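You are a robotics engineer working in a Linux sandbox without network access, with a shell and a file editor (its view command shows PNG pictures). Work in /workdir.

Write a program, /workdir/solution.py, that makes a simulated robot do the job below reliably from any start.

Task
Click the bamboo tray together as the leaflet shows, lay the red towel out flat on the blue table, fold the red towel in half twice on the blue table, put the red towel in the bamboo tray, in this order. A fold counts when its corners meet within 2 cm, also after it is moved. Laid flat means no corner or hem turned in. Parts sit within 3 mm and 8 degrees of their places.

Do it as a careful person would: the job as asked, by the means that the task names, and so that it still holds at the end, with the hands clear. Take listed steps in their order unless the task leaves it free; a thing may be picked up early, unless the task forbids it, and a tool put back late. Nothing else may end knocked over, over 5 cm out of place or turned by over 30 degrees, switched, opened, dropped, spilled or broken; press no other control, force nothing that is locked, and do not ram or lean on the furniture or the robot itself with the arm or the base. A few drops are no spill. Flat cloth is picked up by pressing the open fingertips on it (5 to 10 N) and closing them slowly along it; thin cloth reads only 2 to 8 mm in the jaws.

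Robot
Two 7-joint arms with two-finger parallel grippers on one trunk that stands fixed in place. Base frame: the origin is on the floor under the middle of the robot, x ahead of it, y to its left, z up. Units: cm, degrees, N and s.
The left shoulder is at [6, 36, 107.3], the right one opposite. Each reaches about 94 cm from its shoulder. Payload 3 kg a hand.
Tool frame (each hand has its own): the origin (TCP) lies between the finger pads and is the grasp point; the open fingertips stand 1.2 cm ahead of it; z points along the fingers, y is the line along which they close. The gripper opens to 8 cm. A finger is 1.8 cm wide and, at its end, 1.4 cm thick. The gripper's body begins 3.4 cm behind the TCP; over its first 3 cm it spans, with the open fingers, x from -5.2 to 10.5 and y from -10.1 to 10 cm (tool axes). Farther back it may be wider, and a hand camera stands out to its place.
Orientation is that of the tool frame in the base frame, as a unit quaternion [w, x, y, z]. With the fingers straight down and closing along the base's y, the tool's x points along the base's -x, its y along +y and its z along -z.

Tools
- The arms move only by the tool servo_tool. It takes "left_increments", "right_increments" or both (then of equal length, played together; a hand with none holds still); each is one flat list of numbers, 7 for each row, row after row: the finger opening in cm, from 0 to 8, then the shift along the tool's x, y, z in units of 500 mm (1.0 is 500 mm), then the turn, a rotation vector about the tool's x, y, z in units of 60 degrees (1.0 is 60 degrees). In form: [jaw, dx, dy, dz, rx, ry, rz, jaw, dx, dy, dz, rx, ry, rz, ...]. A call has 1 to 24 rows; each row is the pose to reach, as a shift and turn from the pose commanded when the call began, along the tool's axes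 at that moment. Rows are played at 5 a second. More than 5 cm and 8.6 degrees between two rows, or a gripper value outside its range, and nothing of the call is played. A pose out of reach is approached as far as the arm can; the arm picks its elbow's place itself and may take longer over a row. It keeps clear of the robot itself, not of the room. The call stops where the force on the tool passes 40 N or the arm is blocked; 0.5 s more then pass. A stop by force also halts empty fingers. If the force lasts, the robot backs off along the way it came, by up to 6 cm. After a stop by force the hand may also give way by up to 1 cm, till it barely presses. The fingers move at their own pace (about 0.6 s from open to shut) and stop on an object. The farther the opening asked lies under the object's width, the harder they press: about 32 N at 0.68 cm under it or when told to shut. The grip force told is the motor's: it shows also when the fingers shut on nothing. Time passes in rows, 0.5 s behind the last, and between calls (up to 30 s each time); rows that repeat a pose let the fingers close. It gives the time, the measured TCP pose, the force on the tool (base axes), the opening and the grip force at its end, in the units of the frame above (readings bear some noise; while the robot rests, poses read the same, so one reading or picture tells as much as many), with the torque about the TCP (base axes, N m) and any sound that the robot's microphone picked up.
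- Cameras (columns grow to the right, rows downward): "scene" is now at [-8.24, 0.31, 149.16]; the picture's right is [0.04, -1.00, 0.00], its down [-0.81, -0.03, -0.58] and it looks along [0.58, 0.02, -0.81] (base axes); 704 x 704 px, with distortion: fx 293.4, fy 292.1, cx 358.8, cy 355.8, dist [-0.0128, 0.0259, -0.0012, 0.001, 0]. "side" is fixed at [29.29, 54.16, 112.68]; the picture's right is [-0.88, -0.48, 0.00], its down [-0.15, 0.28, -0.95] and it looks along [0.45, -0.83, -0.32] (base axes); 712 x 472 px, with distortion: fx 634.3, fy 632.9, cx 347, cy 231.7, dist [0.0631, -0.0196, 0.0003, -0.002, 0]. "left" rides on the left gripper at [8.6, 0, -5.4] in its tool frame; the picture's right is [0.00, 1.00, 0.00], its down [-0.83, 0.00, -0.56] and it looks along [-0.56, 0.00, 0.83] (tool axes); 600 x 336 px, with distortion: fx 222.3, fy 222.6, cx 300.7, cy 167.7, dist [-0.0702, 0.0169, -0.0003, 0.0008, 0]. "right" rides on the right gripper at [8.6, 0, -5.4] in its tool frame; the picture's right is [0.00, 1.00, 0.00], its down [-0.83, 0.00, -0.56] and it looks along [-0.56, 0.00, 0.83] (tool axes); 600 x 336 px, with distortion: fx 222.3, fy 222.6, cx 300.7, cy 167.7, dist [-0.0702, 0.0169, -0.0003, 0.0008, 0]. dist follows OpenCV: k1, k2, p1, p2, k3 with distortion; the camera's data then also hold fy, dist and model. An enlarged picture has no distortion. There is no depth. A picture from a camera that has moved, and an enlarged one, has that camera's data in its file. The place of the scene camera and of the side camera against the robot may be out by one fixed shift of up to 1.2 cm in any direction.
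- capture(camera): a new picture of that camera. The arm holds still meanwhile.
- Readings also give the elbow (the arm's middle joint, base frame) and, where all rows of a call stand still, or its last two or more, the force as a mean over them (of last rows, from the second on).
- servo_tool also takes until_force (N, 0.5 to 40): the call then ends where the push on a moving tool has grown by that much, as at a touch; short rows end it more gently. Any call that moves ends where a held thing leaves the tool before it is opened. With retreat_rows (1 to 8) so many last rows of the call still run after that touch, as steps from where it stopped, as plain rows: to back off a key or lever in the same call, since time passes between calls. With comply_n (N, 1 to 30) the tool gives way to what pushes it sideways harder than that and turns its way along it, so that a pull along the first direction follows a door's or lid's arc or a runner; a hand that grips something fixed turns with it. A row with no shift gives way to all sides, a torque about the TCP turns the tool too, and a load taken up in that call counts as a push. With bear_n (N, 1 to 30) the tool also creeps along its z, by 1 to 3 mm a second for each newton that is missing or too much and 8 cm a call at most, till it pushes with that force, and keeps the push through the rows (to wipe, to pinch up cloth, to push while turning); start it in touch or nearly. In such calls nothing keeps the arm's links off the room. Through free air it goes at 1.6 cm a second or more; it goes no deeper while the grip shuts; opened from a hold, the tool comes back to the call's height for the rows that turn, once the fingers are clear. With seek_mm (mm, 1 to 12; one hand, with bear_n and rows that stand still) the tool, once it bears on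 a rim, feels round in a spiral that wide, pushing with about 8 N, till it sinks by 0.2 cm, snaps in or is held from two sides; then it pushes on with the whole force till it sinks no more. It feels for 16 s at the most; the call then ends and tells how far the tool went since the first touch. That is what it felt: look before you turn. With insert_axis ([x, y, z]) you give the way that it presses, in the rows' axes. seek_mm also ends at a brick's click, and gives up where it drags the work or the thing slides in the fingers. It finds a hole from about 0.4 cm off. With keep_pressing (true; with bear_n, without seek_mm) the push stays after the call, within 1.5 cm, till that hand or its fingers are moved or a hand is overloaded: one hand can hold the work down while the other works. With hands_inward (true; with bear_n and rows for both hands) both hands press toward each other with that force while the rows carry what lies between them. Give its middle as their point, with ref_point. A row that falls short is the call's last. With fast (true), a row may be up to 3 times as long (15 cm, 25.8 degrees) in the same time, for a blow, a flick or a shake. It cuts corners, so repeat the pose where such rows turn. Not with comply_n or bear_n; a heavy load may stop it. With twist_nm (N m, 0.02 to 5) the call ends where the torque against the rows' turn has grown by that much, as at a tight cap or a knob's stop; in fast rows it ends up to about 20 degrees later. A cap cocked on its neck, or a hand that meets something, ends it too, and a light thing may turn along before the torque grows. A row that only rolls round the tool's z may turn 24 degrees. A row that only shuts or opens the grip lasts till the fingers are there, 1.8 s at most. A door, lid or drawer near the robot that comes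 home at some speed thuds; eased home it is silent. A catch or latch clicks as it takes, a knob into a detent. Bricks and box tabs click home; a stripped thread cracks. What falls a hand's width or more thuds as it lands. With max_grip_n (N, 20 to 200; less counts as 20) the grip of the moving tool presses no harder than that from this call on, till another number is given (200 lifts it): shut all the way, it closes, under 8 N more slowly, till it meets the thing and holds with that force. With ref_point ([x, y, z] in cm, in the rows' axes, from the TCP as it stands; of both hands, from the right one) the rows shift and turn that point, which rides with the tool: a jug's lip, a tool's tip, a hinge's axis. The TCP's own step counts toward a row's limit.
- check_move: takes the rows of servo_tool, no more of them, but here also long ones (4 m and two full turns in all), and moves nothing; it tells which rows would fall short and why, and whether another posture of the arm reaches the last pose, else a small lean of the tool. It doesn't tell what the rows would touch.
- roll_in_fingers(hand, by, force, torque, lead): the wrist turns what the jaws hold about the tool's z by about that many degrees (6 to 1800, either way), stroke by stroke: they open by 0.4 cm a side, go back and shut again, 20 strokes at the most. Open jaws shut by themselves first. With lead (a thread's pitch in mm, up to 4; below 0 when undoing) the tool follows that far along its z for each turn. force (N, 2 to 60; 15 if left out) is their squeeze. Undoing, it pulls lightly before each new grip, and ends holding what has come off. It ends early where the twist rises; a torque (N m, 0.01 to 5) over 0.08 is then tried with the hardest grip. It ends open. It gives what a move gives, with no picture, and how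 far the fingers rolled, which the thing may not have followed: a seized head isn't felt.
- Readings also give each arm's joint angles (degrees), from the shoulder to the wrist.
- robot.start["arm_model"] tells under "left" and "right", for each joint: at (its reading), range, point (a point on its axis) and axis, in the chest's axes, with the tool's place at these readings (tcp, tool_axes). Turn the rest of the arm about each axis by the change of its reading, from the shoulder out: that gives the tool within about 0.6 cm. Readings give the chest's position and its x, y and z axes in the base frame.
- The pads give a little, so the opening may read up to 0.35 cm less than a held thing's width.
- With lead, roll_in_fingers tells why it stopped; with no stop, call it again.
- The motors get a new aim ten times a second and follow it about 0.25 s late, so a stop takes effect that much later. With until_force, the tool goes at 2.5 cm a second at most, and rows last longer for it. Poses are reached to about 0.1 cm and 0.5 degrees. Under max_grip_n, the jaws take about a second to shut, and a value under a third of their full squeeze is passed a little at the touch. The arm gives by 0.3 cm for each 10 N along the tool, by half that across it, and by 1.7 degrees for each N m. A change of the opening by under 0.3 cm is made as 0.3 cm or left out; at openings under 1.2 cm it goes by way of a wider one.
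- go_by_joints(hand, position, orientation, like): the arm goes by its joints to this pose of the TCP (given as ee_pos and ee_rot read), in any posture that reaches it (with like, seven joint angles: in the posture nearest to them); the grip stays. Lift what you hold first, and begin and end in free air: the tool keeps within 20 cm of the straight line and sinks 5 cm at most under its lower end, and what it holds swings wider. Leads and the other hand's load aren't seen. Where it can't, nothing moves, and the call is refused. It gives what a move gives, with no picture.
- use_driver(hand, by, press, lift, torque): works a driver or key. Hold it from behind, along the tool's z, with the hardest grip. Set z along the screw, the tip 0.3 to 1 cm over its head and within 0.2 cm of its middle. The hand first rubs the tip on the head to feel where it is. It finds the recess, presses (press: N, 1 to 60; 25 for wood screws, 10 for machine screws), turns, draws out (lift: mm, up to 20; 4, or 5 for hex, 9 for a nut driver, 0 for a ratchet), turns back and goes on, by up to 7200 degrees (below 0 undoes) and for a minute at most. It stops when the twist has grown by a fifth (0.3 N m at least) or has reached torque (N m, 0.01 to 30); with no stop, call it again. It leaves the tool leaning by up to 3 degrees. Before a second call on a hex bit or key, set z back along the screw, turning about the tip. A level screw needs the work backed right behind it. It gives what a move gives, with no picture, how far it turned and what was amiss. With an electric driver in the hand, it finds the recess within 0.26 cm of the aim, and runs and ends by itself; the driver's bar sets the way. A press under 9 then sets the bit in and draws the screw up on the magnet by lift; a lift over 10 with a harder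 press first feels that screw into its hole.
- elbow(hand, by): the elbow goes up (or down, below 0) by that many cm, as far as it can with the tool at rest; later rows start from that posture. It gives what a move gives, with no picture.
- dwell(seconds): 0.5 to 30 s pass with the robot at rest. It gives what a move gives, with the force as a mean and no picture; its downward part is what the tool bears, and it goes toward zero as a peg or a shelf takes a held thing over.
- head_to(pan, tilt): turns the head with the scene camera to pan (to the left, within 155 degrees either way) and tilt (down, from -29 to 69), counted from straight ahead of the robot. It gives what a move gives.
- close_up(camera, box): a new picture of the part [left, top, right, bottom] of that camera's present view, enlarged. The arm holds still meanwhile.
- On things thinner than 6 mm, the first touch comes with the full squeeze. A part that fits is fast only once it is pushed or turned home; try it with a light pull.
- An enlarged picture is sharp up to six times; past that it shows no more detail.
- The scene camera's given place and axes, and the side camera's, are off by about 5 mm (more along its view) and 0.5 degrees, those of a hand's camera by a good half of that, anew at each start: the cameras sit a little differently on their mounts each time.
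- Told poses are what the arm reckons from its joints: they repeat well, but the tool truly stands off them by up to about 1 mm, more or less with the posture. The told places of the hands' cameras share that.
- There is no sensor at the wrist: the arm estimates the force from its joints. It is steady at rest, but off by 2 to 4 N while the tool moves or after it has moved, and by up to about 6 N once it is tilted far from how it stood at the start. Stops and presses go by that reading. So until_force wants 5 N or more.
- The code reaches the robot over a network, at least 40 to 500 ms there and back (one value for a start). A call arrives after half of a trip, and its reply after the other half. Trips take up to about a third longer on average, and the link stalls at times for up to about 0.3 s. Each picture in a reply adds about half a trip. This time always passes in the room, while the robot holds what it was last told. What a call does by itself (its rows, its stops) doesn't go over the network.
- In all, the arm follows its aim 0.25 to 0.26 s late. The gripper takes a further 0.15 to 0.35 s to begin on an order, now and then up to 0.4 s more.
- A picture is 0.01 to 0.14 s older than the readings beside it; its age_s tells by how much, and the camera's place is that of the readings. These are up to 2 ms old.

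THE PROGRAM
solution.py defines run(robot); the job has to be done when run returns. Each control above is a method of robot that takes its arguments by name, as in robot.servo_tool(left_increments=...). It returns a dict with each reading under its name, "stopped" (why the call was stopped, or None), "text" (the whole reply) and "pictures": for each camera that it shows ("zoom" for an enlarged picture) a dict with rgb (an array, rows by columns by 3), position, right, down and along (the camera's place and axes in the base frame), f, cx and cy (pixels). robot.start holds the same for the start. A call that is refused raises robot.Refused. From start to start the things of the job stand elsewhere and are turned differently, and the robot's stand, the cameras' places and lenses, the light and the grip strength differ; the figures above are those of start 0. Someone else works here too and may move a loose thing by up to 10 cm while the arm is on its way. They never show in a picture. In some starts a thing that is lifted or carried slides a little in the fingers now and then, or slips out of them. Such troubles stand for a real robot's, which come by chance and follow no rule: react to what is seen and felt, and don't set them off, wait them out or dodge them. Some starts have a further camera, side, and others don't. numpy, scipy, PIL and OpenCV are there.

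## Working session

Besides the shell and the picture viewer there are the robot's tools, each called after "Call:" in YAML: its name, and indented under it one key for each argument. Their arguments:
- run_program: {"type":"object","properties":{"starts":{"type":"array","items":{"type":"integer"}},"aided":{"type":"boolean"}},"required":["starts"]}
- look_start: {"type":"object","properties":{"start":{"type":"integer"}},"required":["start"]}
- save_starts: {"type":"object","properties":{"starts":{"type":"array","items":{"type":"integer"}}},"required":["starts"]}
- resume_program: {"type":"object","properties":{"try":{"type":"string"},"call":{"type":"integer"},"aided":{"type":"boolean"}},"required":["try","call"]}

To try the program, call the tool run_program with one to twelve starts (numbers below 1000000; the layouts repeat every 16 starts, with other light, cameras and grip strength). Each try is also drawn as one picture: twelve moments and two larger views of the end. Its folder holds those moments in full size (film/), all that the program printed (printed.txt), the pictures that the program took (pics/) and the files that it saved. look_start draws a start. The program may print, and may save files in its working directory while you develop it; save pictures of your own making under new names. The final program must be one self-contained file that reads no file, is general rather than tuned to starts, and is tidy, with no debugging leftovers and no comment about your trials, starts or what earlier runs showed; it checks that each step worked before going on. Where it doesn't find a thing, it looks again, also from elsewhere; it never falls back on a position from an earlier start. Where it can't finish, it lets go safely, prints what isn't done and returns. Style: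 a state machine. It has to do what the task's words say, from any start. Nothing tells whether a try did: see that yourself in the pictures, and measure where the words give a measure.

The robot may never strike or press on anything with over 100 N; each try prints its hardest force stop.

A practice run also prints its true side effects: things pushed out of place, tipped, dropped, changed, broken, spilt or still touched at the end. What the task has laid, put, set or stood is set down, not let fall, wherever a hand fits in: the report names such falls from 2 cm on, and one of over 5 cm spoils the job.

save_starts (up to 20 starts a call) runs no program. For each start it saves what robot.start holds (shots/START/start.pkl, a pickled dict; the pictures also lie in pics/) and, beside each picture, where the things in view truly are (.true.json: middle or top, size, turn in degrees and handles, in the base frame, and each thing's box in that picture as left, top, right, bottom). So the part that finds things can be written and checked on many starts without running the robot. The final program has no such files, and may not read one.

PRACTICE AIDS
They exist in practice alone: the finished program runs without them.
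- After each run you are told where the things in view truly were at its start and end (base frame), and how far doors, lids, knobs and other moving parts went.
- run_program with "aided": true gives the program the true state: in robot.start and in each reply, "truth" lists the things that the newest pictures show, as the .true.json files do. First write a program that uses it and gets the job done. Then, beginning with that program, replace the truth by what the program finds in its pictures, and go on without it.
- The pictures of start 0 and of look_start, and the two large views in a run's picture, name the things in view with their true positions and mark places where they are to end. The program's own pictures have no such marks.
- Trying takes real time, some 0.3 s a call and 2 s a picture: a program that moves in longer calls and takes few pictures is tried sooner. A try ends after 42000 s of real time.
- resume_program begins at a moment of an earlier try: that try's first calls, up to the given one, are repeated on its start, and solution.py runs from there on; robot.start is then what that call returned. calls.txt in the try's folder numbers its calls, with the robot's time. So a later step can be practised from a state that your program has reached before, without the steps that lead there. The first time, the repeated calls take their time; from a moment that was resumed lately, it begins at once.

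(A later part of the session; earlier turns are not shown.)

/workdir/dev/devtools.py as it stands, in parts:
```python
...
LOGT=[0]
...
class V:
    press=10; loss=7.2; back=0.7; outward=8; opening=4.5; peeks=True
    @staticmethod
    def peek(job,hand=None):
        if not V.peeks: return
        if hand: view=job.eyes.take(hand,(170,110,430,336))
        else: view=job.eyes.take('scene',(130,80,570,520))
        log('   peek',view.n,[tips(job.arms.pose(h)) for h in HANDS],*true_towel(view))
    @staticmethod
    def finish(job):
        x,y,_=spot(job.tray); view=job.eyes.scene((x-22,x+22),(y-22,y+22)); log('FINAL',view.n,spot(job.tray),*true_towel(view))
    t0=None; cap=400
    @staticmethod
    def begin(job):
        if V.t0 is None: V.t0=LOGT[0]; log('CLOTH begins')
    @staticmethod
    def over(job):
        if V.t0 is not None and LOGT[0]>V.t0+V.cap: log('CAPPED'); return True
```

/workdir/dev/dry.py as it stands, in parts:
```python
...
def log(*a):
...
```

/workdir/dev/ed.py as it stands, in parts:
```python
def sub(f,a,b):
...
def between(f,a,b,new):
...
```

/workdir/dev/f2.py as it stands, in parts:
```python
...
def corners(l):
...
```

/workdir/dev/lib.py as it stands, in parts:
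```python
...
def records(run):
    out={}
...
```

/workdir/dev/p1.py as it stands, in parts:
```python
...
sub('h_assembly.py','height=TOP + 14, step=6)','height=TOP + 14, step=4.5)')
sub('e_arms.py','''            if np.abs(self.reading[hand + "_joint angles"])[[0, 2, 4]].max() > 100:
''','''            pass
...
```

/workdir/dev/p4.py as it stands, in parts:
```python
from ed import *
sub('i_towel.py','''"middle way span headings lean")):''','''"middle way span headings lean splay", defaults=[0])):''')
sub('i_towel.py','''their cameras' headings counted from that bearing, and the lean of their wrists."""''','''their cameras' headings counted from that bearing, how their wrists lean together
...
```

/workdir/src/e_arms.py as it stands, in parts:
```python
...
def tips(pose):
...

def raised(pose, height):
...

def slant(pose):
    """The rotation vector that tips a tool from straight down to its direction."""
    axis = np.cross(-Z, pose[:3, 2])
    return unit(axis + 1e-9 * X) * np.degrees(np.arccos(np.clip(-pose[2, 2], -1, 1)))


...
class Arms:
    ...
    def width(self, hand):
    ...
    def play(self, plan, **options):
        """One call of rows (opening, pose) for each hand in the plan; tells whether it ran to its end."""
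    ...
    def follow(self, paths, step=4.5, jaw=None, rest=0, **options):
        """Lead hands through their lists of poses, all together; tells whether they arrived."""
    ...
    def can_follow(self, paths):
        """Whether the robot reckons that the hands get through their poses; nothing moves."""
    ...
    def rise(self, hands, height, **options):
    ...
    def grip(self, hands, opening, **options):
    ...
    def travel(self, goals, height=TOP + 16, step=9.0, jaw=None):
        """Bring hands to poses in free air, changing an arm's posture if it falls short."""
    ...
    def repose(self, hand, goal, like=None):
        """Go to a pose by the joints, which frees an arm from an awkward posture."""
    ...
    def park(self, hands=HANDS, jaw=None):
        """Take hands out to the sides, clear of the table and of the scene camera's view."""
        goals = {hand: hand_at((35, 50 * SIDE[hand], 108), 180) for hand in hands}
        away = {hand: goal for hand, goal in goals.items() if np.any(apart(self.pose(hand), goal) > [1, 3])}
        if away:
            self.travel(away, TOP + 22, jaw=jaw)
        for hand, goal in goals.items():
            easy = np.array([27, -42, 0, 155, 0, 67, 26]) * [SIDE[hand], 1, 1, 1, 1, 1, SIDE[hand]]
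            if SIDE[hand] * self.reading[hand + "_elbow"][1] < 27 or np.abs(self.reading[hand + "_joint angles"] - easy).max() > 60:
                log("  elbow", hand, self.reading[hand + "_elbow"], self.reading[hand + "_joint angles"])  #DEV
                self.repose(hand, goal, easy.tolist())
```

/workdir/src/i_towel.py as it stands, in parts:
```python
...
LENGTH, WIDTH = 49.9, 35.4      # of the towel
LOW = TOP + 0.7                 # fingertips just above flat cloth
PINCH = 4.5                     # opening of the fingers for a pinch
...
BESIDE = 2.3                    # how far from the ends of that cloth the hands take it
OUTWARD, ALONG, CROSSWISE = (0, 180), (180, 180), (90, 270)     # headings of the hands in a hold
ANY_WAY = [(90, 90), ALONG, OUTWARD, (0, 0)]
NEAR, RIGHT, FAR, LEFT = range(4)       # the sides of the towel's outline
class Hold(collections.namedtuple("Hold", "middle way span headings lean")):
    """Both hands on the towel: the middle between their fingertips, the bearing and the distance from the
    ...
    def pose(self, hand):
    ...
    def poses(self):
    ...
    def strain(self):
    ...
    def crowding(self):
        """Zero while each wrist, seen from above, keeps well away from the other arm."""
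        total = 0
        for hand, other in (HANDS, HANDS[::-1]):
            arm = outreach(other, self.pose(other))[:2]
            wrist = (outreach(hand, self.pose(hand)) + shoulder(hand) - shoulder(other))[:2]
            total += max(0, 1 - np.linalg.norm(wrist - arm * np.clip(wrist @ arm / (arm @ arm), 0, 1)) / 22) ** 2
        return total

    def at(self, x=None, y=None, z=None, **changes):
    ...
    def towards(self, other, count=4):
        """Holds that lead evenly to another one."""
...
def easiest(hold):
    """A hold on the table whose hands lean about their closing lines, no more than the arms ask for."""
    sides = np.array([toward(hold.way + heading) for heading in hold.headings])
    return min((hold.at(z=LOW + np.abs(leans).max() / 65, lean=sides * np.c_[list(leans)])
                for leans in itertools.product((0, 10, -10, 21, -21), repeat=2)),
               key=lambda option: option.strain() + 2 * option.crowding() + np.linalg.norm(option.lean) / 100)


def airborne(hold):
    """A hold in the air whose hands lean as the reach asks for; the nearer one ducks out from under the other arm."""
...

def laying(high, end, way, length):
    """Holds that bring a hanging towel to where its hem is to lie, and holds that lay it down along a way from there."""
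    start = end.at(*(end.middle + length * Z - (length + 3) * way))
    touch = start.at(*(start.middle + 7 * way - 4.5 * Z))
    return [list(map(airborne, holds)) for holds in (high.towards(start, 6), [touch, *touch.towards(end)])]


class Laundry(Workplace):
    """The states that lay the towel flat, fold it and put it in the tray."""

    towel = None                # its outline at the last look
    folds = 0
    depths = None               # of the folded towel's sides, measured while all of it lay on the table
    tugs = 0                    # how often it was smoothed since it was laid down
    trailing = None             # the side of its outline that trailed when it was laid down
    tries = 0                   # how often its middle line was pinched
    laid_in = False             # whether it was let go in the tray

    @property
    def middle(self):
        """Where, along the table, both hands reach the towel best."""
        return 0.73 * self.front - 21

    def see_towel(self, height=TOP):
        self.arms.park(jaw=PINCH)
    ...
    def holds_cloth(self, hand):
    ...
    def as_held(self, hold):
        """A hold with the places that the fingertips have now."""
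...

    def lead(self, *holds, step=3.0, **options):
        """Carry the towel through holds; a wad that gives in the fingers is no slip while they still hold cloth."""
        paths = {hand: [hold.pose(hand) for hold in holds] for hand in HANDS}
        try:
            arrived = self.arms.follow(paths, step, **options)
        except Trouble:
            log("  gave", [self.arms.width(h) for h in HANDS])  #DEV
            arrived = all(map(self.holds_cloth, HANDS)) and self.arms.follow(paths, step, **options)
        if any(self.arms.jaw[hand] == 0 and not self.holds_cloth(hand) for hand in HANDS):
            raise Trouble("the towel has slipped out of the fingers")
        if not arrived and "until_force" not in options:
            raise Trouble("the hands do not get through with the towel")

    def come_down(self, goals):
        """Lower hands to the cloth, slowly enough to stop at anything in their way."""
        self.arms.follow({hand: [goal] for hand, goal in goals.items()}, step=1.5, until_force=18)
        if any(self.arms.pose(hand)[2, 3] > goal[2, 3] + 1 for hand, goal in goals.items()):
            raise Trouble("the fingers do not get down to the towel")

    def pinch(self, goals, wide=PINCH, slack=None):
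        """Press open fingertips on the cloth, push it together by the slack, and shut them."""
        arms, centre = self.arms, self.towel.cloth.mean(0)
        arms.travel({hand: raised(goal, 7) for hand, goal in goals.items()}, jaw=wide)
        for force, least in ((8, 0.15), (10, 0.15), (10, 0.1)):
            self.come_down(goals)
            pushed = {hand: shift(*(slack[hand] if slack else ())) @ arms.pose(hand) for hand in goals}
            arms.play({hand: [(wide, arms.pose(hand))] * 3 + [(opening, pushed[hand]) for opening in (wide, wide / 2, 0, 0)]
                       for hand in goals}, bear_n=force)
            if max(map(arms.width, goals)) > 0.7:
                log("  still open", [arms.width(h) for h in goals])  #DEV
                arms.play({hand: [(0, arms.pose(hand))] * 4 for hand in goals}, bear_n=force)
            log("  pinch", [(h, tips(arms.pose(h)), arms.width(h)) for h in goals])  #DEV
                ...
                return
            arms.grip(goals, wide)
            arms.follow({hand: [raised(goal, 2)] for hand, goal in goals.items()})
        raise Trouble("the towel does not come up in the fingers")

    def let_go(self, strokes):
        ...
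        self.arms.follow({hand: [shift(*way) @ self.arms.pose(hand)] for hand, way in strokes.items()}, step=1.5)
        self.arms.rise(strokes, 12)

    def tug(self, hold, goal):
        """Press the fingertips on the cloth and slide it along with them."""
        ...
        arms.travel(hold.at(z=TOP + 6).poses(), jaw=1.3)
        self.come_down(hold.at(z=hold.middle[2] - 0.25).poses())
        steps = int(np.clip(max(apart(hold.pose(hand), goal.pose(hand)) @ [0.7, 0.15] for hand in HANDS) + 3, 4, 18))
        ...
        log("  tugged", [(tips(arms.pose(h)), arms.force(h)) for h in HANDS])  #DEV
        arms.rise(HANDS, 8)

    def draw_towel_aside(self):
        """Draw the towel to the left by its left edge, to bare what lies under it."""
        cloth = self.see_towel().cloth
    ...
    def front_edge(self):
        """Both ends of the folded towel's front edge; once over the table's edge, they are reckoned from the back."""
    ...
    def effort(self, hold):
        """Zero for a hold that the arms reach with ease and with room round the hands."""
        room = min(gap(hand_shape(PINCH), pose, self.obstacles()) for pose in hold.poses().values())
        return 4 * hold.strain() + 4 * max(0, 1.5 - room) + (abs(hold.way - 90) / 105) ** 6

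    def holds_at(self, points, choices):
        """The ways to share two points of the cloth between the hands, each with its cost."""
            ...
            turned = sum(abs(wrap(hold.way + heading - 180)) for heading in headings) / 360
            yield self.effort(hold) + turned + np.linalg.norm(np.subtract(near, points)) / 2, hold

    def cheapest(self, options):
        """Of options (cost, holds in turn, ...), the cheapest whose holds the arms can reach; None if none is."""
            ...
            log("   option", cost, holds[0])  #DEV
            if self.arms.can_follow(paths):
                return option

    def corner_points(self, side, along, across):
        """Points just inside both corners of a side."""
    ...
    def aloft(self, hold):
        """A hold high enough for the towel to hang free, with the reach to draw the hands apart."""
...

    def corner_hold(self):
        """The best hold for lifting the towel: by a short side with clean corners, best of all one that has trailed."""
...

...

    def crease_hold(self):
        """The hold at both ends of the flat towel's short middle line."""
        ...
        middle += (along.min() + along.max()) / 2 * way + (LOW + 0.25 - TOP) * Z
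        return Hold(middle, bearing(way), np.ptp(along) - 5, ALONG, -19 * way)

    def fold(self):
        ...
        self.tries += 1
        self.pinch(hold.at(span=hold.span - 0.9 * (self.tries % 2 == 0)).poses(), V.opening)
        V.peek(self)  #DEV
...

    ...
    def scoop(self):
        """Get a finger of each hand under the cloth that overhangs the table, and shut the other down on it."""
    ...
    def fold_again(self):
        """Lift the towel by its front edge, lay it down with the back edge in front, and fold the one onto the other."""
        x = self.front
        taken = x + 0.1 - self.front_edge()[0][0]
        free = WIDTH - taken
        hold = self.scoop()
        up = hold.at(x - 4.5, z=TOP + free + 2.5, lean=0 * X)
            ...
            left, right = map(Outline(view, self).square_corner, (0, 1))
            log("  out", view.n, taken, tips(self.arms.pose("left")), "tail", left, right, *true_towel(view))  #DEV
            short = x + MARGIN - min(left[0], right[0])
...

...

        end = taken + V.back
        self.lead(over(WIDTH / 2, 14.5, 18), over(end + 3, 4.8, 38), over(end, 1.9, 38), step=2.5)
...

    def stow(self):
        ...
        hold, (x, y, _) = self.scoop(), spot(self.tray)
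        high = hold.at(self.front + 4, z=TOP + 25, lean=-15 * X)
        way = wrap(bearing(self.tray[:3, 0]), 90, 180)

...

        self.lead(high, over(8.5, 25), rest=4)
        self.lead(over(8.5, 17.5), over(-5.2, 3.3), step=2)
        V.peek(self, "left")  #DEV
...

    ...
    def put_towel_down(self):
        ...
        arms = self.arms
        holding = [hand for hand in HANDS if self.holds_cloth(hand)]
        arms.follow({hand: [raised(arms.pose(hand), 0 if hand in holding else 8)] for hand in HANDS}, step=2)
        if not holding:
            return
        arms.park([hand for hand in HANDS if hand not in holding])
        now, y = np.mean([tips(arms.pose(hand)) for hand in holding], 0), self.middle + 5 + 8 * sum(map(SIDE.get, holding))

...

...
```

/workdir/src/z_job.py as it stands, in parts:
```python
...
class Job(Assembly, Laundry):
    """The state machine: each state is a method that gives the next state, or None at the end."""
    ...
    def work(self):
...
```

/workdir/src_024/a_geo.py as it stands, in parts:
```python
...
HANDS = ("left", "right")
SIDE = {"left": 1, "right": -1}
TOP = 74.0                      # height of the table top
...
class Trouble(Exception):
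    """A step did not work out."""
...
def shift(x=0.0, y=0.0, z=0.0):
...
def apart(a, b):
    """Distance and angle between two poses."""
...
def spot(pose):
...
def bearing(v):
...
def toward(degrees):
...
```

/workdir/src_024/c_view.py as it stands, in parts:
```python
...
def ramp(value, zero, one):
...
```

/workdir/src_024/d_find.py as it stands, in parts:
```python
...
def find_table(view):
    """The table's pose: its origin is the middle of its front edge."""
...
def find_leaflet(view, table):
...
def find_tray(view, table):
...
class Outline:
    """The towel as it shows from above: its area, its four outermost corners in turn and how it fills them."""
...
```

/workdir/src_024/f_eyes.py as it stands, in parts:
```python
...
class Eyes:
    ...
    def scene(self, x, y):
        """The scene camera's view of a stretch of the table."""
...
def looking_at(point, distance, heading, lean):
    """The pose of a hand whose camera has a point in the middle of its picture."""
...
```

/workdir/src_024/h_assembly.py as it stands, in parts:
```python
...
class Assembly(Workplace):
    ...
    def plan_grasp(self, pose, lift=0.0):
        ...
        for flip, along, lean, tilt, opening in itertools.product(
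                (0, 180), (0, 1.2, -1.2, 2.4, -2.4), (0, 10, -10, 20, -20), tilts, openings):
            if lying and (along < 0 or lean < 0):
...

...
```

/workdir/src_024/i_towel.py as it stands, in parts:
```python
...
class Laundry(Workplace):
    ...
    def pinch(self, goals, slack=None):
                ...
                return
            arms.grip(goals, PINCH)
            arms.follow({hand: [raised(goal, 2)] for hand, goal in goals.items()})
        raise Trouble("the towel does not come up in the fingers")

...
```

```bash
cd /workdir; cp -r src src_027; cd dev; cat > e30.py <<'E'
from ed import *
f='i_towel.py'
sub(f,'''OUTWARD, ALONG, CROSSWISE = (0, 180), (180, 180), (90, 270)     # headings of the hands in a hold
''','''TAKEN = 2.5                     # and how much of it they then hold
SKEW = 0.9                      # the weave makes a fold run askew by so many degrees
OUTWARD, ALONG = (0, 180), (180, 180)       # headings of the hands in a hold
''')
sub(f,'(arm @ arm), 0, 1)) / 22) ** 2','(arm @ arm), 0, 1)) / 30) ** 2')
sub(f,'(0, 10, -10, 21, -21)','(0, 10, -10, 20, -20)')
between(f,'def laying(','class Laundry','''def laying(high, end, way, size):
    """Holds that bring a hanging towel to where its hem is to lie, and holds that lay it down along a way from there.

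    They overshoot and come back, so that the strip beyond the fingers meets the table pointing ahead.
    """
    over = end.at(*(end.middle + 1.5 * way + 2.2 * Z))
    start = over.at(*(over.middle + (size - 3.5) * Z - (size + 1.6) * way))
    touch = start.at(*(start.middle + 5.5 * way - 4.5 * Z))
    return list(map(airborne, high.towards(start, 6))), [*map(airborne, [touch, *touch.towards(over)[:-1]]), over, end]


''')
sub(f,'''    tries = 0                   # how often its middle line was pinched
''','''    face = 1                    # 1 while the face that was up at first is up, -1 for the other, 0 if not known
    in_vain = ()                # holds that were tried since the last one that worked
    tries = 0                   # how often its middle line was pinched
''')
between(f,'    def lead(','    def come_down','''    def lead(self, *holds, step=3.0, enough=all, **options):
        """Carry the towel through holds; cloth that gives in the fingers is no slip while enough hands hold it."""
        arms = self.arms
        for _ in range(3):
            with contextlib.suppress(Trouble):
                arrived = arms.follow({hand: [hold.pose(hand) for hold in holds] for hand in HANDS}, step, **options)
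                break
            log("  gave", [arms.width(h) for h in HANDS])  #DEV
            arrived, now = False, self.as_held(holds[0]).middle
            holds = holds[np.argmin([np.linalg.norm(hold.middle - now) for hold in holds]):]
            if not enough(map(self.holds_cloth, HANDS)):
                break
        if arms.jaw["left"] == 0 and not enough(map(self.holds_cloth, HANDS)):
            raise Trouble("the towel has slipped out of the fingers")
        if not arrived and "until_force" not in options:
            raise Trouble("the hands do not get through with the towel")

''')
between(f,'    def pinch(','            if max(map(arms.width, goals)) > 0.7','''    def pinch(self, goals):
        """Press open fingertips on the cloth and shut them; a hand that gets too little tries again farther in."""
        arms, centre = self.arms, self.towel.cloth.mean(0)
        arms.travel({hand: raised(goal, 7) for hand, goal in goals.items()}, jaw=PINCH)
        for force, least in ((8, 0.18), (10, 0.18), (10, 0.1)):
            self.come_down(goals)
            arms.play({hand: [(PINCH * share, arms.pose(hand)) for share in (1, 1, 1, 1, 0.5, 0, 0)] for hand in goals},
                      bear_n=force)
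''')
sub(f,'            arms.grip(goals, wide)\n','            arms.grip(goals, PINCH)\n')
sub(f,'''    def tug(self''','''    def unpinch(self, way):
        """Open the fingers on the cloth so that the leading ones draw the ridge flat, and pull the slack after it."""
        rows = [(0, 0)] * 3 + [(1.6, 0), (3.2, 0.8), (4.8, 1.6), (4.8, 2.4), (4.8, 3.2), (4.8, 4), (4.8, 4)]
        if not V.unpinch: self.arms.grip(HANDS, 4.8); self.arms.rise(HANDS, 12); return  #DEV
        self.arms.play({hand: [(opening, shift(*ahead * way) @ self.arms.pose(hand)) for opening, ahead in rows]
                        for hand in HANDS}, bear_n=5)
        log("  unpinched", [(tips(self.arms.pose(h)), self.arms.force(h)) for h in HANDS])  #DEV
        self.arms.rise(HANDS, 12)

    def tug(self''')
sub(f,'''        self.arms.rise(strokes, 12)

    def unpinch''','''        self.arms.rise(strokes, 12)

    def unpinch''')
sub(f,'''        arms.rise(HANDS, 8)

    def draw_towel_aside''','''        arms.rise(HANDS, 8)
        self.in_vain = ()

    def draw_towel_aside''')
sub(f,"        return 4 * hold.strain() + 4 * max(0, 1.5 - room) + (abs(hold.way - 90) / 105) ** 6",
"""        cramped = max(0, 26 - hold.span) * abs(toward(hold.way)[0]) / 2 + 2 * max(0, 16 - hold.span)
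        return 4 * hold.strain() + 4 * max(0, 1.5 - room) + cramped + (abs(hold.way - 90) / 105) ** 6""")
sub(f,'''            yield self.effort(hold) + turned + np.linalg.norm(np.subtract(near, points)) / 2, hold''',
'''            failed = sum(all(apart(hold.pose(hand), old.pose(hand))[0] < 5 for hand in HANDS) for old in self.in_vain)
            yield self.effort(hold) + turned + np.linalg.norm(np.subtract(near, points)) / 2 + 8 * failed, hold''')
sub(f,'''            if self.arms.can_follow(paths):
                return option''','''            if self.arms.can_follow(paths):
                self.in_vain += (holds[0],)
                return option''')
between(f,'    def corner_hold(','    def crease_hold','''    def corner_hold(self, along, across):
        """The best hold for lifting the towel: by a short side with clean corners, best of all one that has trailed."""
        towel, options = self.towel, []
        for side in range(4):
            flaws = np.minimum(towel.flaws[[side, (side + 1) % 4]], 15).sum()
            merit = 14 * (side == self.trailing) + 5 * (side % 2 != towel.first) - flaws / 4
            for cost, hold in self.holds_at(self.corner_points(side, along, across), [OUTWARD]):
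                lifted = hold.at(z=TOP + 12)
                options.append((cost - merit + 6 * (hold.way > 150), [hold, lifted, *lifted.towards(self.aloft(hold))]))
        option = self.cheapest(options)
        if option is None:
            raise Trouble("no two corners of the towel are within reach")
        return option[1][0]

    def stretch(self, high, span):
        """Draw the hands apart, up to a span, till the edge between them is taut."""
        if all(map(self.holds_cloth, HANDS)):
            self.lead(high.at(span=span), step=0.3, enough=any, until_force=5)
        log("  stretched", self.as_held(high).span, self.arms.width("left"), self.arms.width("right"))  #DEV
        return high.at(span=self.as_held(high).span - 0.5)

    def spread(self):
        """Lift the towel by two corners, draw them apart, and lay it down with the held edge leading."""
        arms, heaped = self.arms, self.towel.area < 0.4 * LENGTH * WIDTH
        if heaped:
            arms.travel({"left": looking_at(self.towel.cloth.mean(0), 38, 180, 22)})
            self.towel = Outline(self.eyes.hand("left"), self, TOP + 0.8)
            log("  from above", self.towel.corners[:, :2].ravel(), self.towel.flaws)  #DEV
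            arms.park()
        hold = self.corner_hold(1.5, 1.8) if heaped else self.corner_hold(V.along, V.across)
        log("  hold", hold, "trailing", self.trailing)  #DEV
        leads = np.sign((hold.middle - self.towel.cloth.mean(0)) @ toward(hold.way + 90))
        self.pinch(hold.poses())
        V.peek(self)  #DEV
        self.trailing, self.tugs = None, 0
        hold = self.as_held(hold).at(z=TOP + 12)
        self.lead(hold, *hold.towards(self.aloft(hold)), enough=any)
        high = self.stretch(self.aloft(hold), WIDTH + 1)
        V.peek(self)  #DEV
        if high.span > WIDTH - 0.5:
            square = airborne(high.at(y=self.middle + 5, z=TOP + 40, way=90))
            self.lead(*map(airborne, high.towards(square)), enough=any)
            high = self.stretch(square, LENGTH - 2)
            self.lay(high, [easiest(high.at(self.front + x)) for x in (6.5, 4.5)], -X, WIDTH)
            self.face *= leads
        else:
            across, size = high.at(high.middle[0] - 2.5 * heaped, z=LOW + 0.3, way=0), LENGTH - 5 * heaped
            if leads > 0:
                self.lay(high, [airborne(across.at(y=y)) for y in (34.5, 32, 29.5)], Y, size)
            else:
                self.lay(high, [easiest(across.at(y=y)) for y in (-5.5, -3, -0.5, -8)], -Y, size)
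            self.trailing = RIGHT if leads > 0 else LEFT
        self.in_vain = ()
        return self.judge_towel

    def lay(self, high, ends, way, size):
        """Lay the hanging towel down along a way, up to the first of some holds that the arms get to."""
        for end in ends:
            there, down = laying(high, end, way, size)
            if self.arms.can_follow({hand: [hold.pose(hand) for hold in there + down] for hand in HANDS}):
                break
        log("  lay", down[-1])  #DEV
        self.lead(*there, enough=any, rest=5)
        log("  there", *[(self.arms.reading[h + "_elbow"], np.round(self.arms.reading[h + "_joint angles"]).astype(int).tolist()) for h in HANDS])  #DEV
        self.lead(*down, step=2.5, enough=any)
        V.peek(self, "left")  #DEV
        if not all(map(self.holds_cloth, HANDS)):
            self.face = 0
        self.unpinch(way)

''')
sub(f,'''        return Hold(middle, bearing(way), np.ptp(along) - 5, ALONG, -19 * way)''',
'''        return Hold(middle - 0.15 * np.cross(Z, way), bearing(way) + V.skew * self.face, np.ptp(along) - 5, ALONG, -19 * way)''')
sub(f,".poses(), V.opening)",".poses())")
sub(f,'''        x = self.front
        taken = x + 0.1 - self.front_edge()[0][0]
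        free = WIDTH - taken
        hold = self.scoop()''','''        x, free, hold = self.front, WIDTH - TAKEN + 0.4, self.scoop()''')
sub(f,'view.n, taken, tips','view.n, TAKEN, tips')
sub(f,'end = taken + V.back','end = TAKEN + V.back')
sub(f,'''        high = hold.at(self.front + 4, z=TOP + 25, lean=-15 * X)
''','''        splay = 7 * ramp(-y, 27, 32)        # far to the right, the wrists have to make room for each other
        high = hold.at(self.front + 4, z=TOP + 25, lean=-15 * X + np.outer([splay, -splay], Y))
''')
sub(f,'''        self.lead(high, over(8.5, 25), rest=4)
        self.lead(over(8.5, 17.5), over(-5.2, 3.3), step=2)''','''        self.lead(high, over(V.far, 25), rest=4)
        self.lead(over(V.far, 17.5), over(V.near, 3.3), step=2)''')
sub(f,'''        if not holding:
            return
''','''        if not holding:
            return
        self.face, self.trailing = 0, None
''')
sub(f,'''        holding = [hand for hand in HANDS if self.holds_cloth(hand)]
''','''        holding = [hand for hand in HANDS if self.holds_cloth(hand)]
        for hand in HANDS:
            if arms.reading[hand + "_elbow"][0] < -14:
                arms.repose(hand, raised(arms.pose(hand), 5), easy_posture(hand))
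''')
f='e_arms.py'
sub(f,'''def slant(pose)''','''def easy_posture(hand):
    return [27 * SIDE[hand], -42, 0, 155, 0, 67, 26 * SIDE[hand]]


def slant(pose)''')
between(f,'            easy = np.array([27',None,'''            twisted = np.abs(np.subtract(self.reading[hand + "_joint angles"], easy_posture(hand))).max() > 60
            if twisted or SIDE[hand] * self.reading[hand + "_elbow"][1] < 27:
                log("  elbow", hand, self.reading[hand + "_elbow"], self.reading[hand + "_joint angles"])  #DEV
                self.repose(hand, goal, easy_posture(hand))
''')
E
python3 e30.py
sed -i 's/press=10; loss=7.2; back=0.7; outward=8; opening=4.5; peeks=True/press=10; loss=7.2; back=0.15; unpinch=1; along=3.0; across=3.6; skew=0.9; far=9.2; near=-6.3; peeks=True/' devtools.py
cat > mk.py <<'E'
"""mk.py RUN_start 'python lines': build a program for resuming that try"""
from lib import *
import subprocess
R=records('/workdir/runs/'+sys.argv[1]); E={r['camera']:np.array(r['error']).tolist() for r in R.values()}
open('/workdir/dev/x6.py','w').write(f'''
def run(robot):
    import time
    t=time.time(); job=Job(robot); job.eyes.error.update({{k:np.array(v) for k,v in {E}.items()}})
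    for h in HANDS: job.eyes.full[h]={{'rgb':np.zeros((336,600,3))}}
    job.arms.reading=robot.dwell(seconds=0.5); LOGT[0]=t0=job.arms.reading['t']; job.arms.park()
    job.eyes.full['scene']=robot.capture(camera='scene')['pictures']['scene']
    view=job.eyes.scene((26,118),(-84,74)); job.table,_=find_table(view); job.leaflet,_=find_leaflet(view,job.table); job.tray,s=find_tray(view,job.table)
    job.seated=[0,1,2,3]; job.calibrated=True; log('resumed',spot(job.table),spot(job.tray),s,'real',time.time()-t)
    {sys.argv[2]}
    try: job.work()
    except Exception as e: log(traceback.format_exc()[-700:])
    log('END real',time.time()-t,'sim',LOGT[0]-t0)
''')
subprocess.run(['python3','/workdir/dev/build.py','x6.py'])
E
cat > x1.py <<'E'
def run(robot):
    import time
    t=time.time(); h=int(np.asarray(robot.start['pictures']['scene']['rgb'],np.int64).sum())
    V.unpinch=h%2; V.skew=(0.9,1.8)[h//2%2]; log('variant',V.unpinch,V.skew)
    try: Job(robot).work()
    except Exception as e: log(traceback.format_exc()[-700:])
    log('END real',time.time()-t,'cpu',time.process_time())
E
python3 dry.py q; python3 dry.py | grep -E "^##|hold|lay|option" | head -40
```

```text
##### 45.3 -15 flat A
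== fold 0
   BODY fold left 0.3 [80.55  1.71 76.06]
   BODY fold left 0.3 [80.55 -0.29 76.06]
   BODY fold left 0.3 [80.55 -0.29 76.06]
== draw_to_edge 26
== fold_again 38
== draw_to_edge 73
== stow 86
86 {('fold', 'left'): (np.float64(1.2), array([81., -4., 78.]), -28), ('fold', 'right'): (np.float64(0.8), array([ 50.,  34., 102.]), -58), ('judge_towel', 'left'): (np.float64(1.1), array([81., -4., 96.]), -28), ('fold_again', 'left'): (np.float64(0.8), array([43., 22., 87.]), 69)}
##### 30.3 -5 turned A
== drag 0
== fold 15
   BODY fold left 0.3 [65.45 -9.24 76.06]
   BODY fold left 0.3 [ 65.45 -11.24  76.06]
   BODY fold left 0.3 [ 65.45 -11.24  76.06]
== draw_to_edge 40
== fold_again 52
== draw_to_edge 86
== stow 98
98 {('fold_again', 'left'): (np.float64(0.7), array([28., 11., 87.]), 42)}
##### 40.3 5 heap A
== spread 0
== spread 50
== smooth 89
== fold 102
   BODY fold left 0.3 [75.45 -1.94 76.06]
   BODY fold left 0.3 [75.45 -3.94 76.06]
   BODY fold left 0.3 [75.45 -3.94 76.06]
== draw_to_edge 127
== fold_again 139
== draw_to_edge 173
== stow 185
185 {('spread', 'right'): (np.float64(2.1), array([ 47.,  44., 124.]), -63), ('judge_towel', 'right'): (np.float64(1.2), array([45., 38., 96.]), -62), ('spread', 'left'): (np.float64(0.9), array([71., -9., 76.]), 145), ('judge_towel', 'left'): (np.float64(0.8), array([71., -9., 96.]), 145), ('fold', 'left'): (np.float64(0.3), array([75., -7., 78.]), -32), ('fold_again', 'left'): (np.float64(1.5), array([38., 18., 87.]), 61)}
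##### 40.3 -15 heap B
== spread 0
== spread 51
== smooth 96
== fold 109
   BODY fold left 0.3 [75.45 -1.94 76.06]
   BODY fold left 0.3 [75.45 -3.94 76.06]
   BODY fold left 0.3 [75.45 -3.94 76.06]
== draw_to_edge 134
== fold_again 146
== draw_to_edge 180
== stow 192
192 {('fold', 'left'): (np.float64(0.3), array([75., -7., 78.]), -32), ('fold_again', 'left'): (np.float64(1.5), array([38., 18., 87.]), 61)}
##### 35.3 0 heap B
== spread 0
== spread 51
== smooth 96
== fold 109
   BODY fold left 0.3 [70.45 -5.59 76.06]
   BODY fold left 0.3 [70.45 -7.59 76.06]
   BODY fold left 0.3 [70.45 -7.59 76.06]
== draw_to_edge 134
== fold_again 146
== draw_to_edge 180
== stow 192
192 {('fold_again', 'left'): (np.float64(1.6), array([33., 15., 87.]), 52)}
##### 45.3 -5 heap B
== spread 0
== spread 51
== smooth 90
== fold 102
   BODY fold left 0.3 [80.45  1.71 76.06]
   BODY fold left 0.3 [80.45 -0.29 76.06]
   BODY fold left 0.3 [80.45 -0.29 76.06]
== draw_to_edge 127
== fold_again 140
== draw_to_edge 175
== stow 187
187 {('fold', 'right'): (np.float64(0.8), array([ 50.,  34., 102.]), -58), ('fold', 'left'): (np.float64(1.1), array([80., -4., 78.]), -28), ('judge_towel', 'left'): (np.float64(1.0), array([80., -4., 96.]), -28), ('fold_again', 'left'): (np.float64(0.8), array([43., 22., 87.]), 69)}
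##### 45.3 -5 turned B
== drag 0
== fold 15
   BODY fold left 0.3 [80.45  1.71 76.06]
   BODY fold left 0.3 [80.45 -0.29 76.06]
   BODY fold left 0.3 [80.45 -0.29 76.06]
== draw_to_edge 39
== fold_again 52
== draw_to_edge 87
== stow 99
99 {('fold', 'right'): (np.float64(0.8), array([ 50.,  34., 102.]), -58), ('fold', 'left'): (np.float64(1.1), array([80., -4., 78.]), -28), ('judge_towel', 'left'): (np.float64(1.0), array([80., -4., 96.]), -28), ('fold_again', 'left'): (np.float64(0.8), array([43., 22., 87.]), 69)}
##### 45.3 -15 flat A
##### 30.3 -5 turned A
   option 2.90 Hold([41.48 21.23 74.7 ] way 112 span 43.1 (90, 90) lean [-0. -0. -0. -0.])
##### 40.3 5 heap A
   option -3.00 Hold([56.1  25.   75.01] way 90 span 16.0 (0, 180) lean [  0.  10.  -0. -20.])
  hold Hold([56.1  25.   75.01] way 90 span 16.0 (0, 180) lean [  0.  10.  -0. -20.]) trailing None
  lay Hold([56.5 34.5 75. ] way 0 span 23.5 (0, 180) lean [ -0.   0.   0. -21.])
   option -15.15 Hold([60.34 -6.78 75.01] way 3 span 24.1 (0, 180) lean [-20.  -1. -20.  -1.])
  hold Hold([60.34 -6.78 75.01] way 3 span 24.1 (0, 180) lean [-20.  -1. -20.  -1.]) trailing 1
  lay Hold([59.   -5.5  75.01] way 0 span 23.5 (0, 180) lean [-10.  -0. -20.   0.])
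   option -2.40 Hold([59.3  -9.49 75.01] way 180 span 29.6 (0, 0) lean [-20.   0. -10.   0.])
##### 40.3 -15 heap B
   option -3.00 Hold([56.1   5.   75.01] way 90 span 16.0 (0, 180) lean [  0.  10.  -0. -20.])
  hold Hold([56.1   5.   75.01] way 90 span 16.0 (0, 180) lean [  0.  10.  -0. -20.]) trailing None
  lay Hold([46.8  13.42 74.7 ] way 90 span 40.5 (0, 180) lean [ 0.  0. -0. -0.])
   option -1.15 Hold([60.34 -6.78 75.01] way 3 span 24.1 (0, 180) lean [-20.  -1. -20.  -1.])
  hold Hold([60.34 -6.78 75.01] way 3 span 24.1 (0, 180) lean [-20.  -1. -20.  -1.]) trailing None
  lay Hold([46.8  13.42 74.7 ] way 90 span 40.5 (0, 180) lean [ 0.  0. -0. -0.])
   option -2.40 Hold([59.3  -9.49 75.01] way 180 span 29.6 (0, 0) lean [-20.   0. -10.   0.])
##### 35.3 0 heap B
   option -3.00 Hold([51.1  20.   75.01] way 90 span 16.0 (0, 180) lean [  0.  10.  -0. -20.])
  hold Hold([51.1  20.   75.01] way 90 span 16.0 (0, 180) lean [  0.  10.  -0. -20.]) trailing None
  lay Hold([41.8   9.77 74.7 ] way 90 span 40.5 (0, 180) lean [ 0.  0. -0. -0.])
   option -1.47 Hold([55.34 -6.78 75.01] way 3 span 24.1 (0, 180) lean [-10.  -1. -20.  -1.])
  hold Hold([55.34 -6.78 75.01] way 3 span 24.1 (0, 180) lean [-10.  -1. -20.  -1.]) trailing None
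  lay Hold([41.8   9.77 74.7 ] way 90 span 40.5 (0, 180) lean [ 0.  0. -0. -0.])
   option -2.40 Hold([54.3  13.   75.01] way 0 span 29.6 (180, 180) lean [ 10.  -0. -20.   0.])
##### 45.3 -5 heap B
   option -3.00 Hold([61.1  15.   75.01] way 90 span 16.0 (0, 180) lean [  0.  10.  -0. -20.])
  hold Hold([61.1  15.   75.01] way 90 span 16.0 (0, 180) lean [  0.  10.  -0. -20.]) trailing None
  lay Hold([51.8  17.07 74.7 ] way 90 span 40.4 (0, 180) lean [ 0.  0. -0. -0.])
   option 1.98 Hold([53.02 12.3  74.7 ] way 93 span 40.8 (0, 180) lean [-0.  0.  0. -0.])
  hold Hold([53.02 12.3  74.7 ] way 93 span 40.8 (0, 180) lean [-0.  0.  0. -0.]) trailing None
  lay Hold([51.8  17.07 74.7 ] way 90 span 40.4 (0, 180) lean [ 0.  0. -0. -0.])
   option -2.40 Hold([64.3  -9.49 75.01] way 180 span 29.6 (0, 0) lean [-20.   0. -20.   0.])
##### 45.3 -5 turned B
   option 1.01 Hold([56.48 21.23 74.7 ] way 112 span 43.1 (90, 90) lean [-0. -0. -0. -0.])
```

```bash
cd /workdir/dev; python3 mk.py 027_start262 'V.cap=110'
```

```text
(no output)
```

Call:
resume_program:
  try: "027_start262"
  call: 196
  aided: true

```text
start 262: the program ran to its end; ended at 448 s after 51 calls; force stops 0; side effects: none; picture: runs/028_start262/film.png
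truly, at the start (base frame, cm): bamboo tray middle [71.5, -47.8, 75.7], turned 87.0 degrees; back board middle [75.6, -14.5, 76.6], turned -64.0 degrees; name block middle [59.4, -23.1, 76.1], turned -168.0 degrees; black side rail middle [68.0, 1.6, 74.8], turned -95.0 degrees; black side rail middle [59.7, -13.1, 74.8], turned 65.0 degrees; red towel middle [64.0, 15.1, 75.9], its own corners [[54.6, 25.2, 76.2], [56.1, 5.4, 74.1], [75.0, 7.8, 74.5], [75.1, 21.8, 74.1]], 23% lying open; blue table top [76.5, -5.0, 74.0], turned -90.0 degrees; bamboo tray top [71.5, -47.8, 74.6], turned 87.0 degrees; leaflet middle [92.9, 1.9, 87.3], turned -83.0 degrees
truly, at the end (base frame, cm): bamboo tray middle [54.6, -47.5, 75.7], turned 1.0 degrees; back board middle [54.2, -32.1, 77.2], turned -179.0 degrees; name block middle [54.9, -62.9, 76.7], turned -178.0 degrees; black side rail middle [42.9, -47.8, 78.2], turned 1.0 degrees; black side rail middle [66.3, -47.3, 78.2], turned -179.0 degrees; red towel middle [57.6, 12.9, 74.2], its own corners [[73.0, 39.4, 74.1], [42.1, 29.8, 74.1], [43.4, -12.6, 74.1], [77.1, -9.5, 74.1]], 97% lying open; blue table top [76.5, -5.0, 74.0], turned -90.0 degrees; bamboo tray top [54.6, -47.5, 74.6], turned 1.0 degrees; leaflet middle [92.9, 1.9, 87.3], turned -83.0 degrees
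```

```bash
cd /workdir/runs; ls | tail -2; cut -c1-300 $(ls -d 028* | tail -1)/log.txt
```

```text
027_start271
028_start262
 333.7 resumed [40.16 -5.03 74.  ] [ 54.47 -47.61  74.  ] 1.51 real 7.70
 333.7 == clear_table 4
 333.7   tray in view 2 1.66 [-0.01  0.08 -0.05] err [-0.12  0.22 -0.07] yaw 0.5 tilt 0/0.0
 333.7   tray [ 54.47 -47.61  74.  ] 91.51 goal [ 54.66 -47.68  74.  ] True
 333.7 CLOTH begins
 333.7   towel 3 0.23 [18.78 20.9  16.57 16.5 ] [ 8.56  1.06 12.38 13.31] 0.15
 333.7    seen [56.16 24.5  55.16  5.75 75.91  8.25 72.66 24.5 ] true [54.6, 25.2, 76.2, 56.1, 5.4, 74.1, 75.0, 7.8, 74.5, 75.1, 21.8, 74.1] 80.20 0.23
 333.7 == spread 4
 340.1   from above [56.16 25.25 54.91  5.25 74.16  5.75 77.91 18.75] [ 1.12  0.62 16.38  1.44]
 342.7    option -3.78 Hold([57.33 15.14 75.01] way 86 span 17.0 (0, 180) lean [  1.  20.  -1. -10.])
 342.7   hold Hold([57.33 15.14 75.01] way 86 span 17.0 (0, 180) lean [  1.  20.  -1. -10.]) trailing None
 358.0   pinch [('left', array([58.  , 23.43, 74.53]), 0.48), ('right', array([56.87,  6.88, 74.6 ]), 0.62)]
 358.0    peek 5 [array([58.  , 23.43, 74.53]), array([56.87,  6.88, 74.6 ])] [58.0, 25.2, 74.0, 56.7, 5.8, 74.1, 75.1, 7.5, 74.5, 75.2, 21.8, 74.1] 79.60 0.26
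 370.0   stretched 31.63 0.34 0.60
 370.0    peek 6 [array([ 60.01,  18.77, 123.97]), array([ 57.64, -12.77, 124.01])] [57.6, 19.6, 121.3, 57.6, -12.3, 118.3, 58.7, -7.7, 89.2, 58.8, 24.8, 97.3] 127.70 0.14
 370.0   lay Hold([56.36 34.5  75.  ] way 0 span 31.1 (0, 180) lean [ -0.   0.   0. -21.])
 375.1   there ([22.49, 24.61, 133.1], [34, 23, 1, 86, -1, 27, -144]) ([-5.0, -49.7, 134.78], [48, -47, -7, 162, 59, 8, -14])
 382.1    peek 7 [array([71.92, 34.59, 74.95]), array([40.7 , 34.56, 75.1 ])] [71.7, 37.2, 74.1, 41.3, 30.0, 74.1, 45.9, 1.9, 74.1, 79.4, 10.6, 74.1] 78.50 0.69
 385.1   unpinched [(array([72.05, 38.55, 74.21]), array([-0.1, -1.7,  3.8])), (array([40.72, 38.2 , 75.69]), array([ 1.2, -2.3, -0.4]))]
 389.9   elbow right [-12.6, -55.81, 125.41] [33.9, -65.7, -47.4, 152.1, -42.1, 85.6, 13.8]
 392.4      ! joints [] [] [('left', [35.06, 50.12, 107.92], [-18, -42, -7, 155, -5, 67, -21]), ('right', [35.0, -50.07, 107.99], [-26, -42, 0, 156, 0, 67, -26])]
 392.4   towel 8 0.75 [37.26 34.47 32.27 33.74] [10.75  2.12  3.56  2.75] 2.06
 392.4    seen [39.66 38.75 47.16  2.25 79.91 13.   72.91 44.5 ] true [69.8, 39.9, 74.1, 41.1, 31.5, 74.1, 47.2, 2.0, 74.1, 80.3, 12.5, 74.1] 76.90 0.74
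 392.4 == spread 4
 392.4    option -11.17 Hold([62.41 11.05 75.01] way 18 span 28.5 (0, 180) lean [-10.  -3. -19.  -6.])
 392.4   hold Hold([62.41 11.05 75.01] way 18 span 28.5 (0, 180) lean [-10.  -3. -19.  -6.]) trailing 1
 404.1   pinch [('left', array([76.26, 15.41, 74.35]), 0.0), ('right', array([49.3 ,  6.76, 74.51]), 0.22)]
 411.5   pinch [('left', array([74.61, 16.28, 74.35]), 0.0)]
 423.6   pinch [('left', array([73.25, 17.04, 74.42]), 0.24)]
 423.6    peek 9 [array([73.25, 17.04, 74.42]), array([49.29,  6.79, 74.51])] [69.8, 39.9, 74.1, 41.4, 30.8, 74.1, 47.0, 4.1, 74.1, 77.5, 14.8, 74.1] 77.00 0.67
 429.8   stretched 26.98 0.22 0.22
 429.8    peek 10 [array([ 71.13,   8.39, 123.57]), array([ 46.4 ,  -2.39, 123.68])] [67.9, 6.3, 76.5, 41.9, -6.0, 81.7, 45.1, -3.9, 120.7, 75.6, 6.8, 121.4] 125.00 0.10
 429.8   lay Hold([58.86 -5.5  75.01] way 0 span 26.5 (0, 180) lean [-20.  -0. -20.   0.])
 435.4   there ([18.41, 37.81, 137.52], [-10, 8, 3, 88, -1, 66, -187]) ([20.71, -11.79, 123.61], [53, 46, 20, 48, -10, 34, 66])
 443.2    peek 11 [array([72.25, -5.59, 75.11]), array([45.62, -5.59, 75.09])] [73.1, 39.5, 74.1, 42.2, 29.9, 74.1, 42.5, -7.3, 74.1, 75.3, -9.2, 74.1] 76.30 0.92
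 446.2   unpinched [(array([72.59, -9.55, 74.49]), array([-0.7,  1.7,  3.9])), (array([45.89, -9.48, 74.49]), array([2.2, 4. , 4.5]))]
 447.5 CAPPED
 447.5 END real 1260.03 sim 113.80
```

```bash
cd /workdir/dev; ls ../runs | tail -2; python3 flat.py 028 262:5,6,7,8,9,10,11 -w 470 -c 4; ls ../runs/028_start262/film
```

```text
027_start271
028_start262
00_0s.png
01_37s.png
02_54s.png
03_80s.png
04_105s.png
05_135s.png
06_161s.png
07_203s.png
08_253s.png
09_316s.png
10_358s.png
11_448s.png
```

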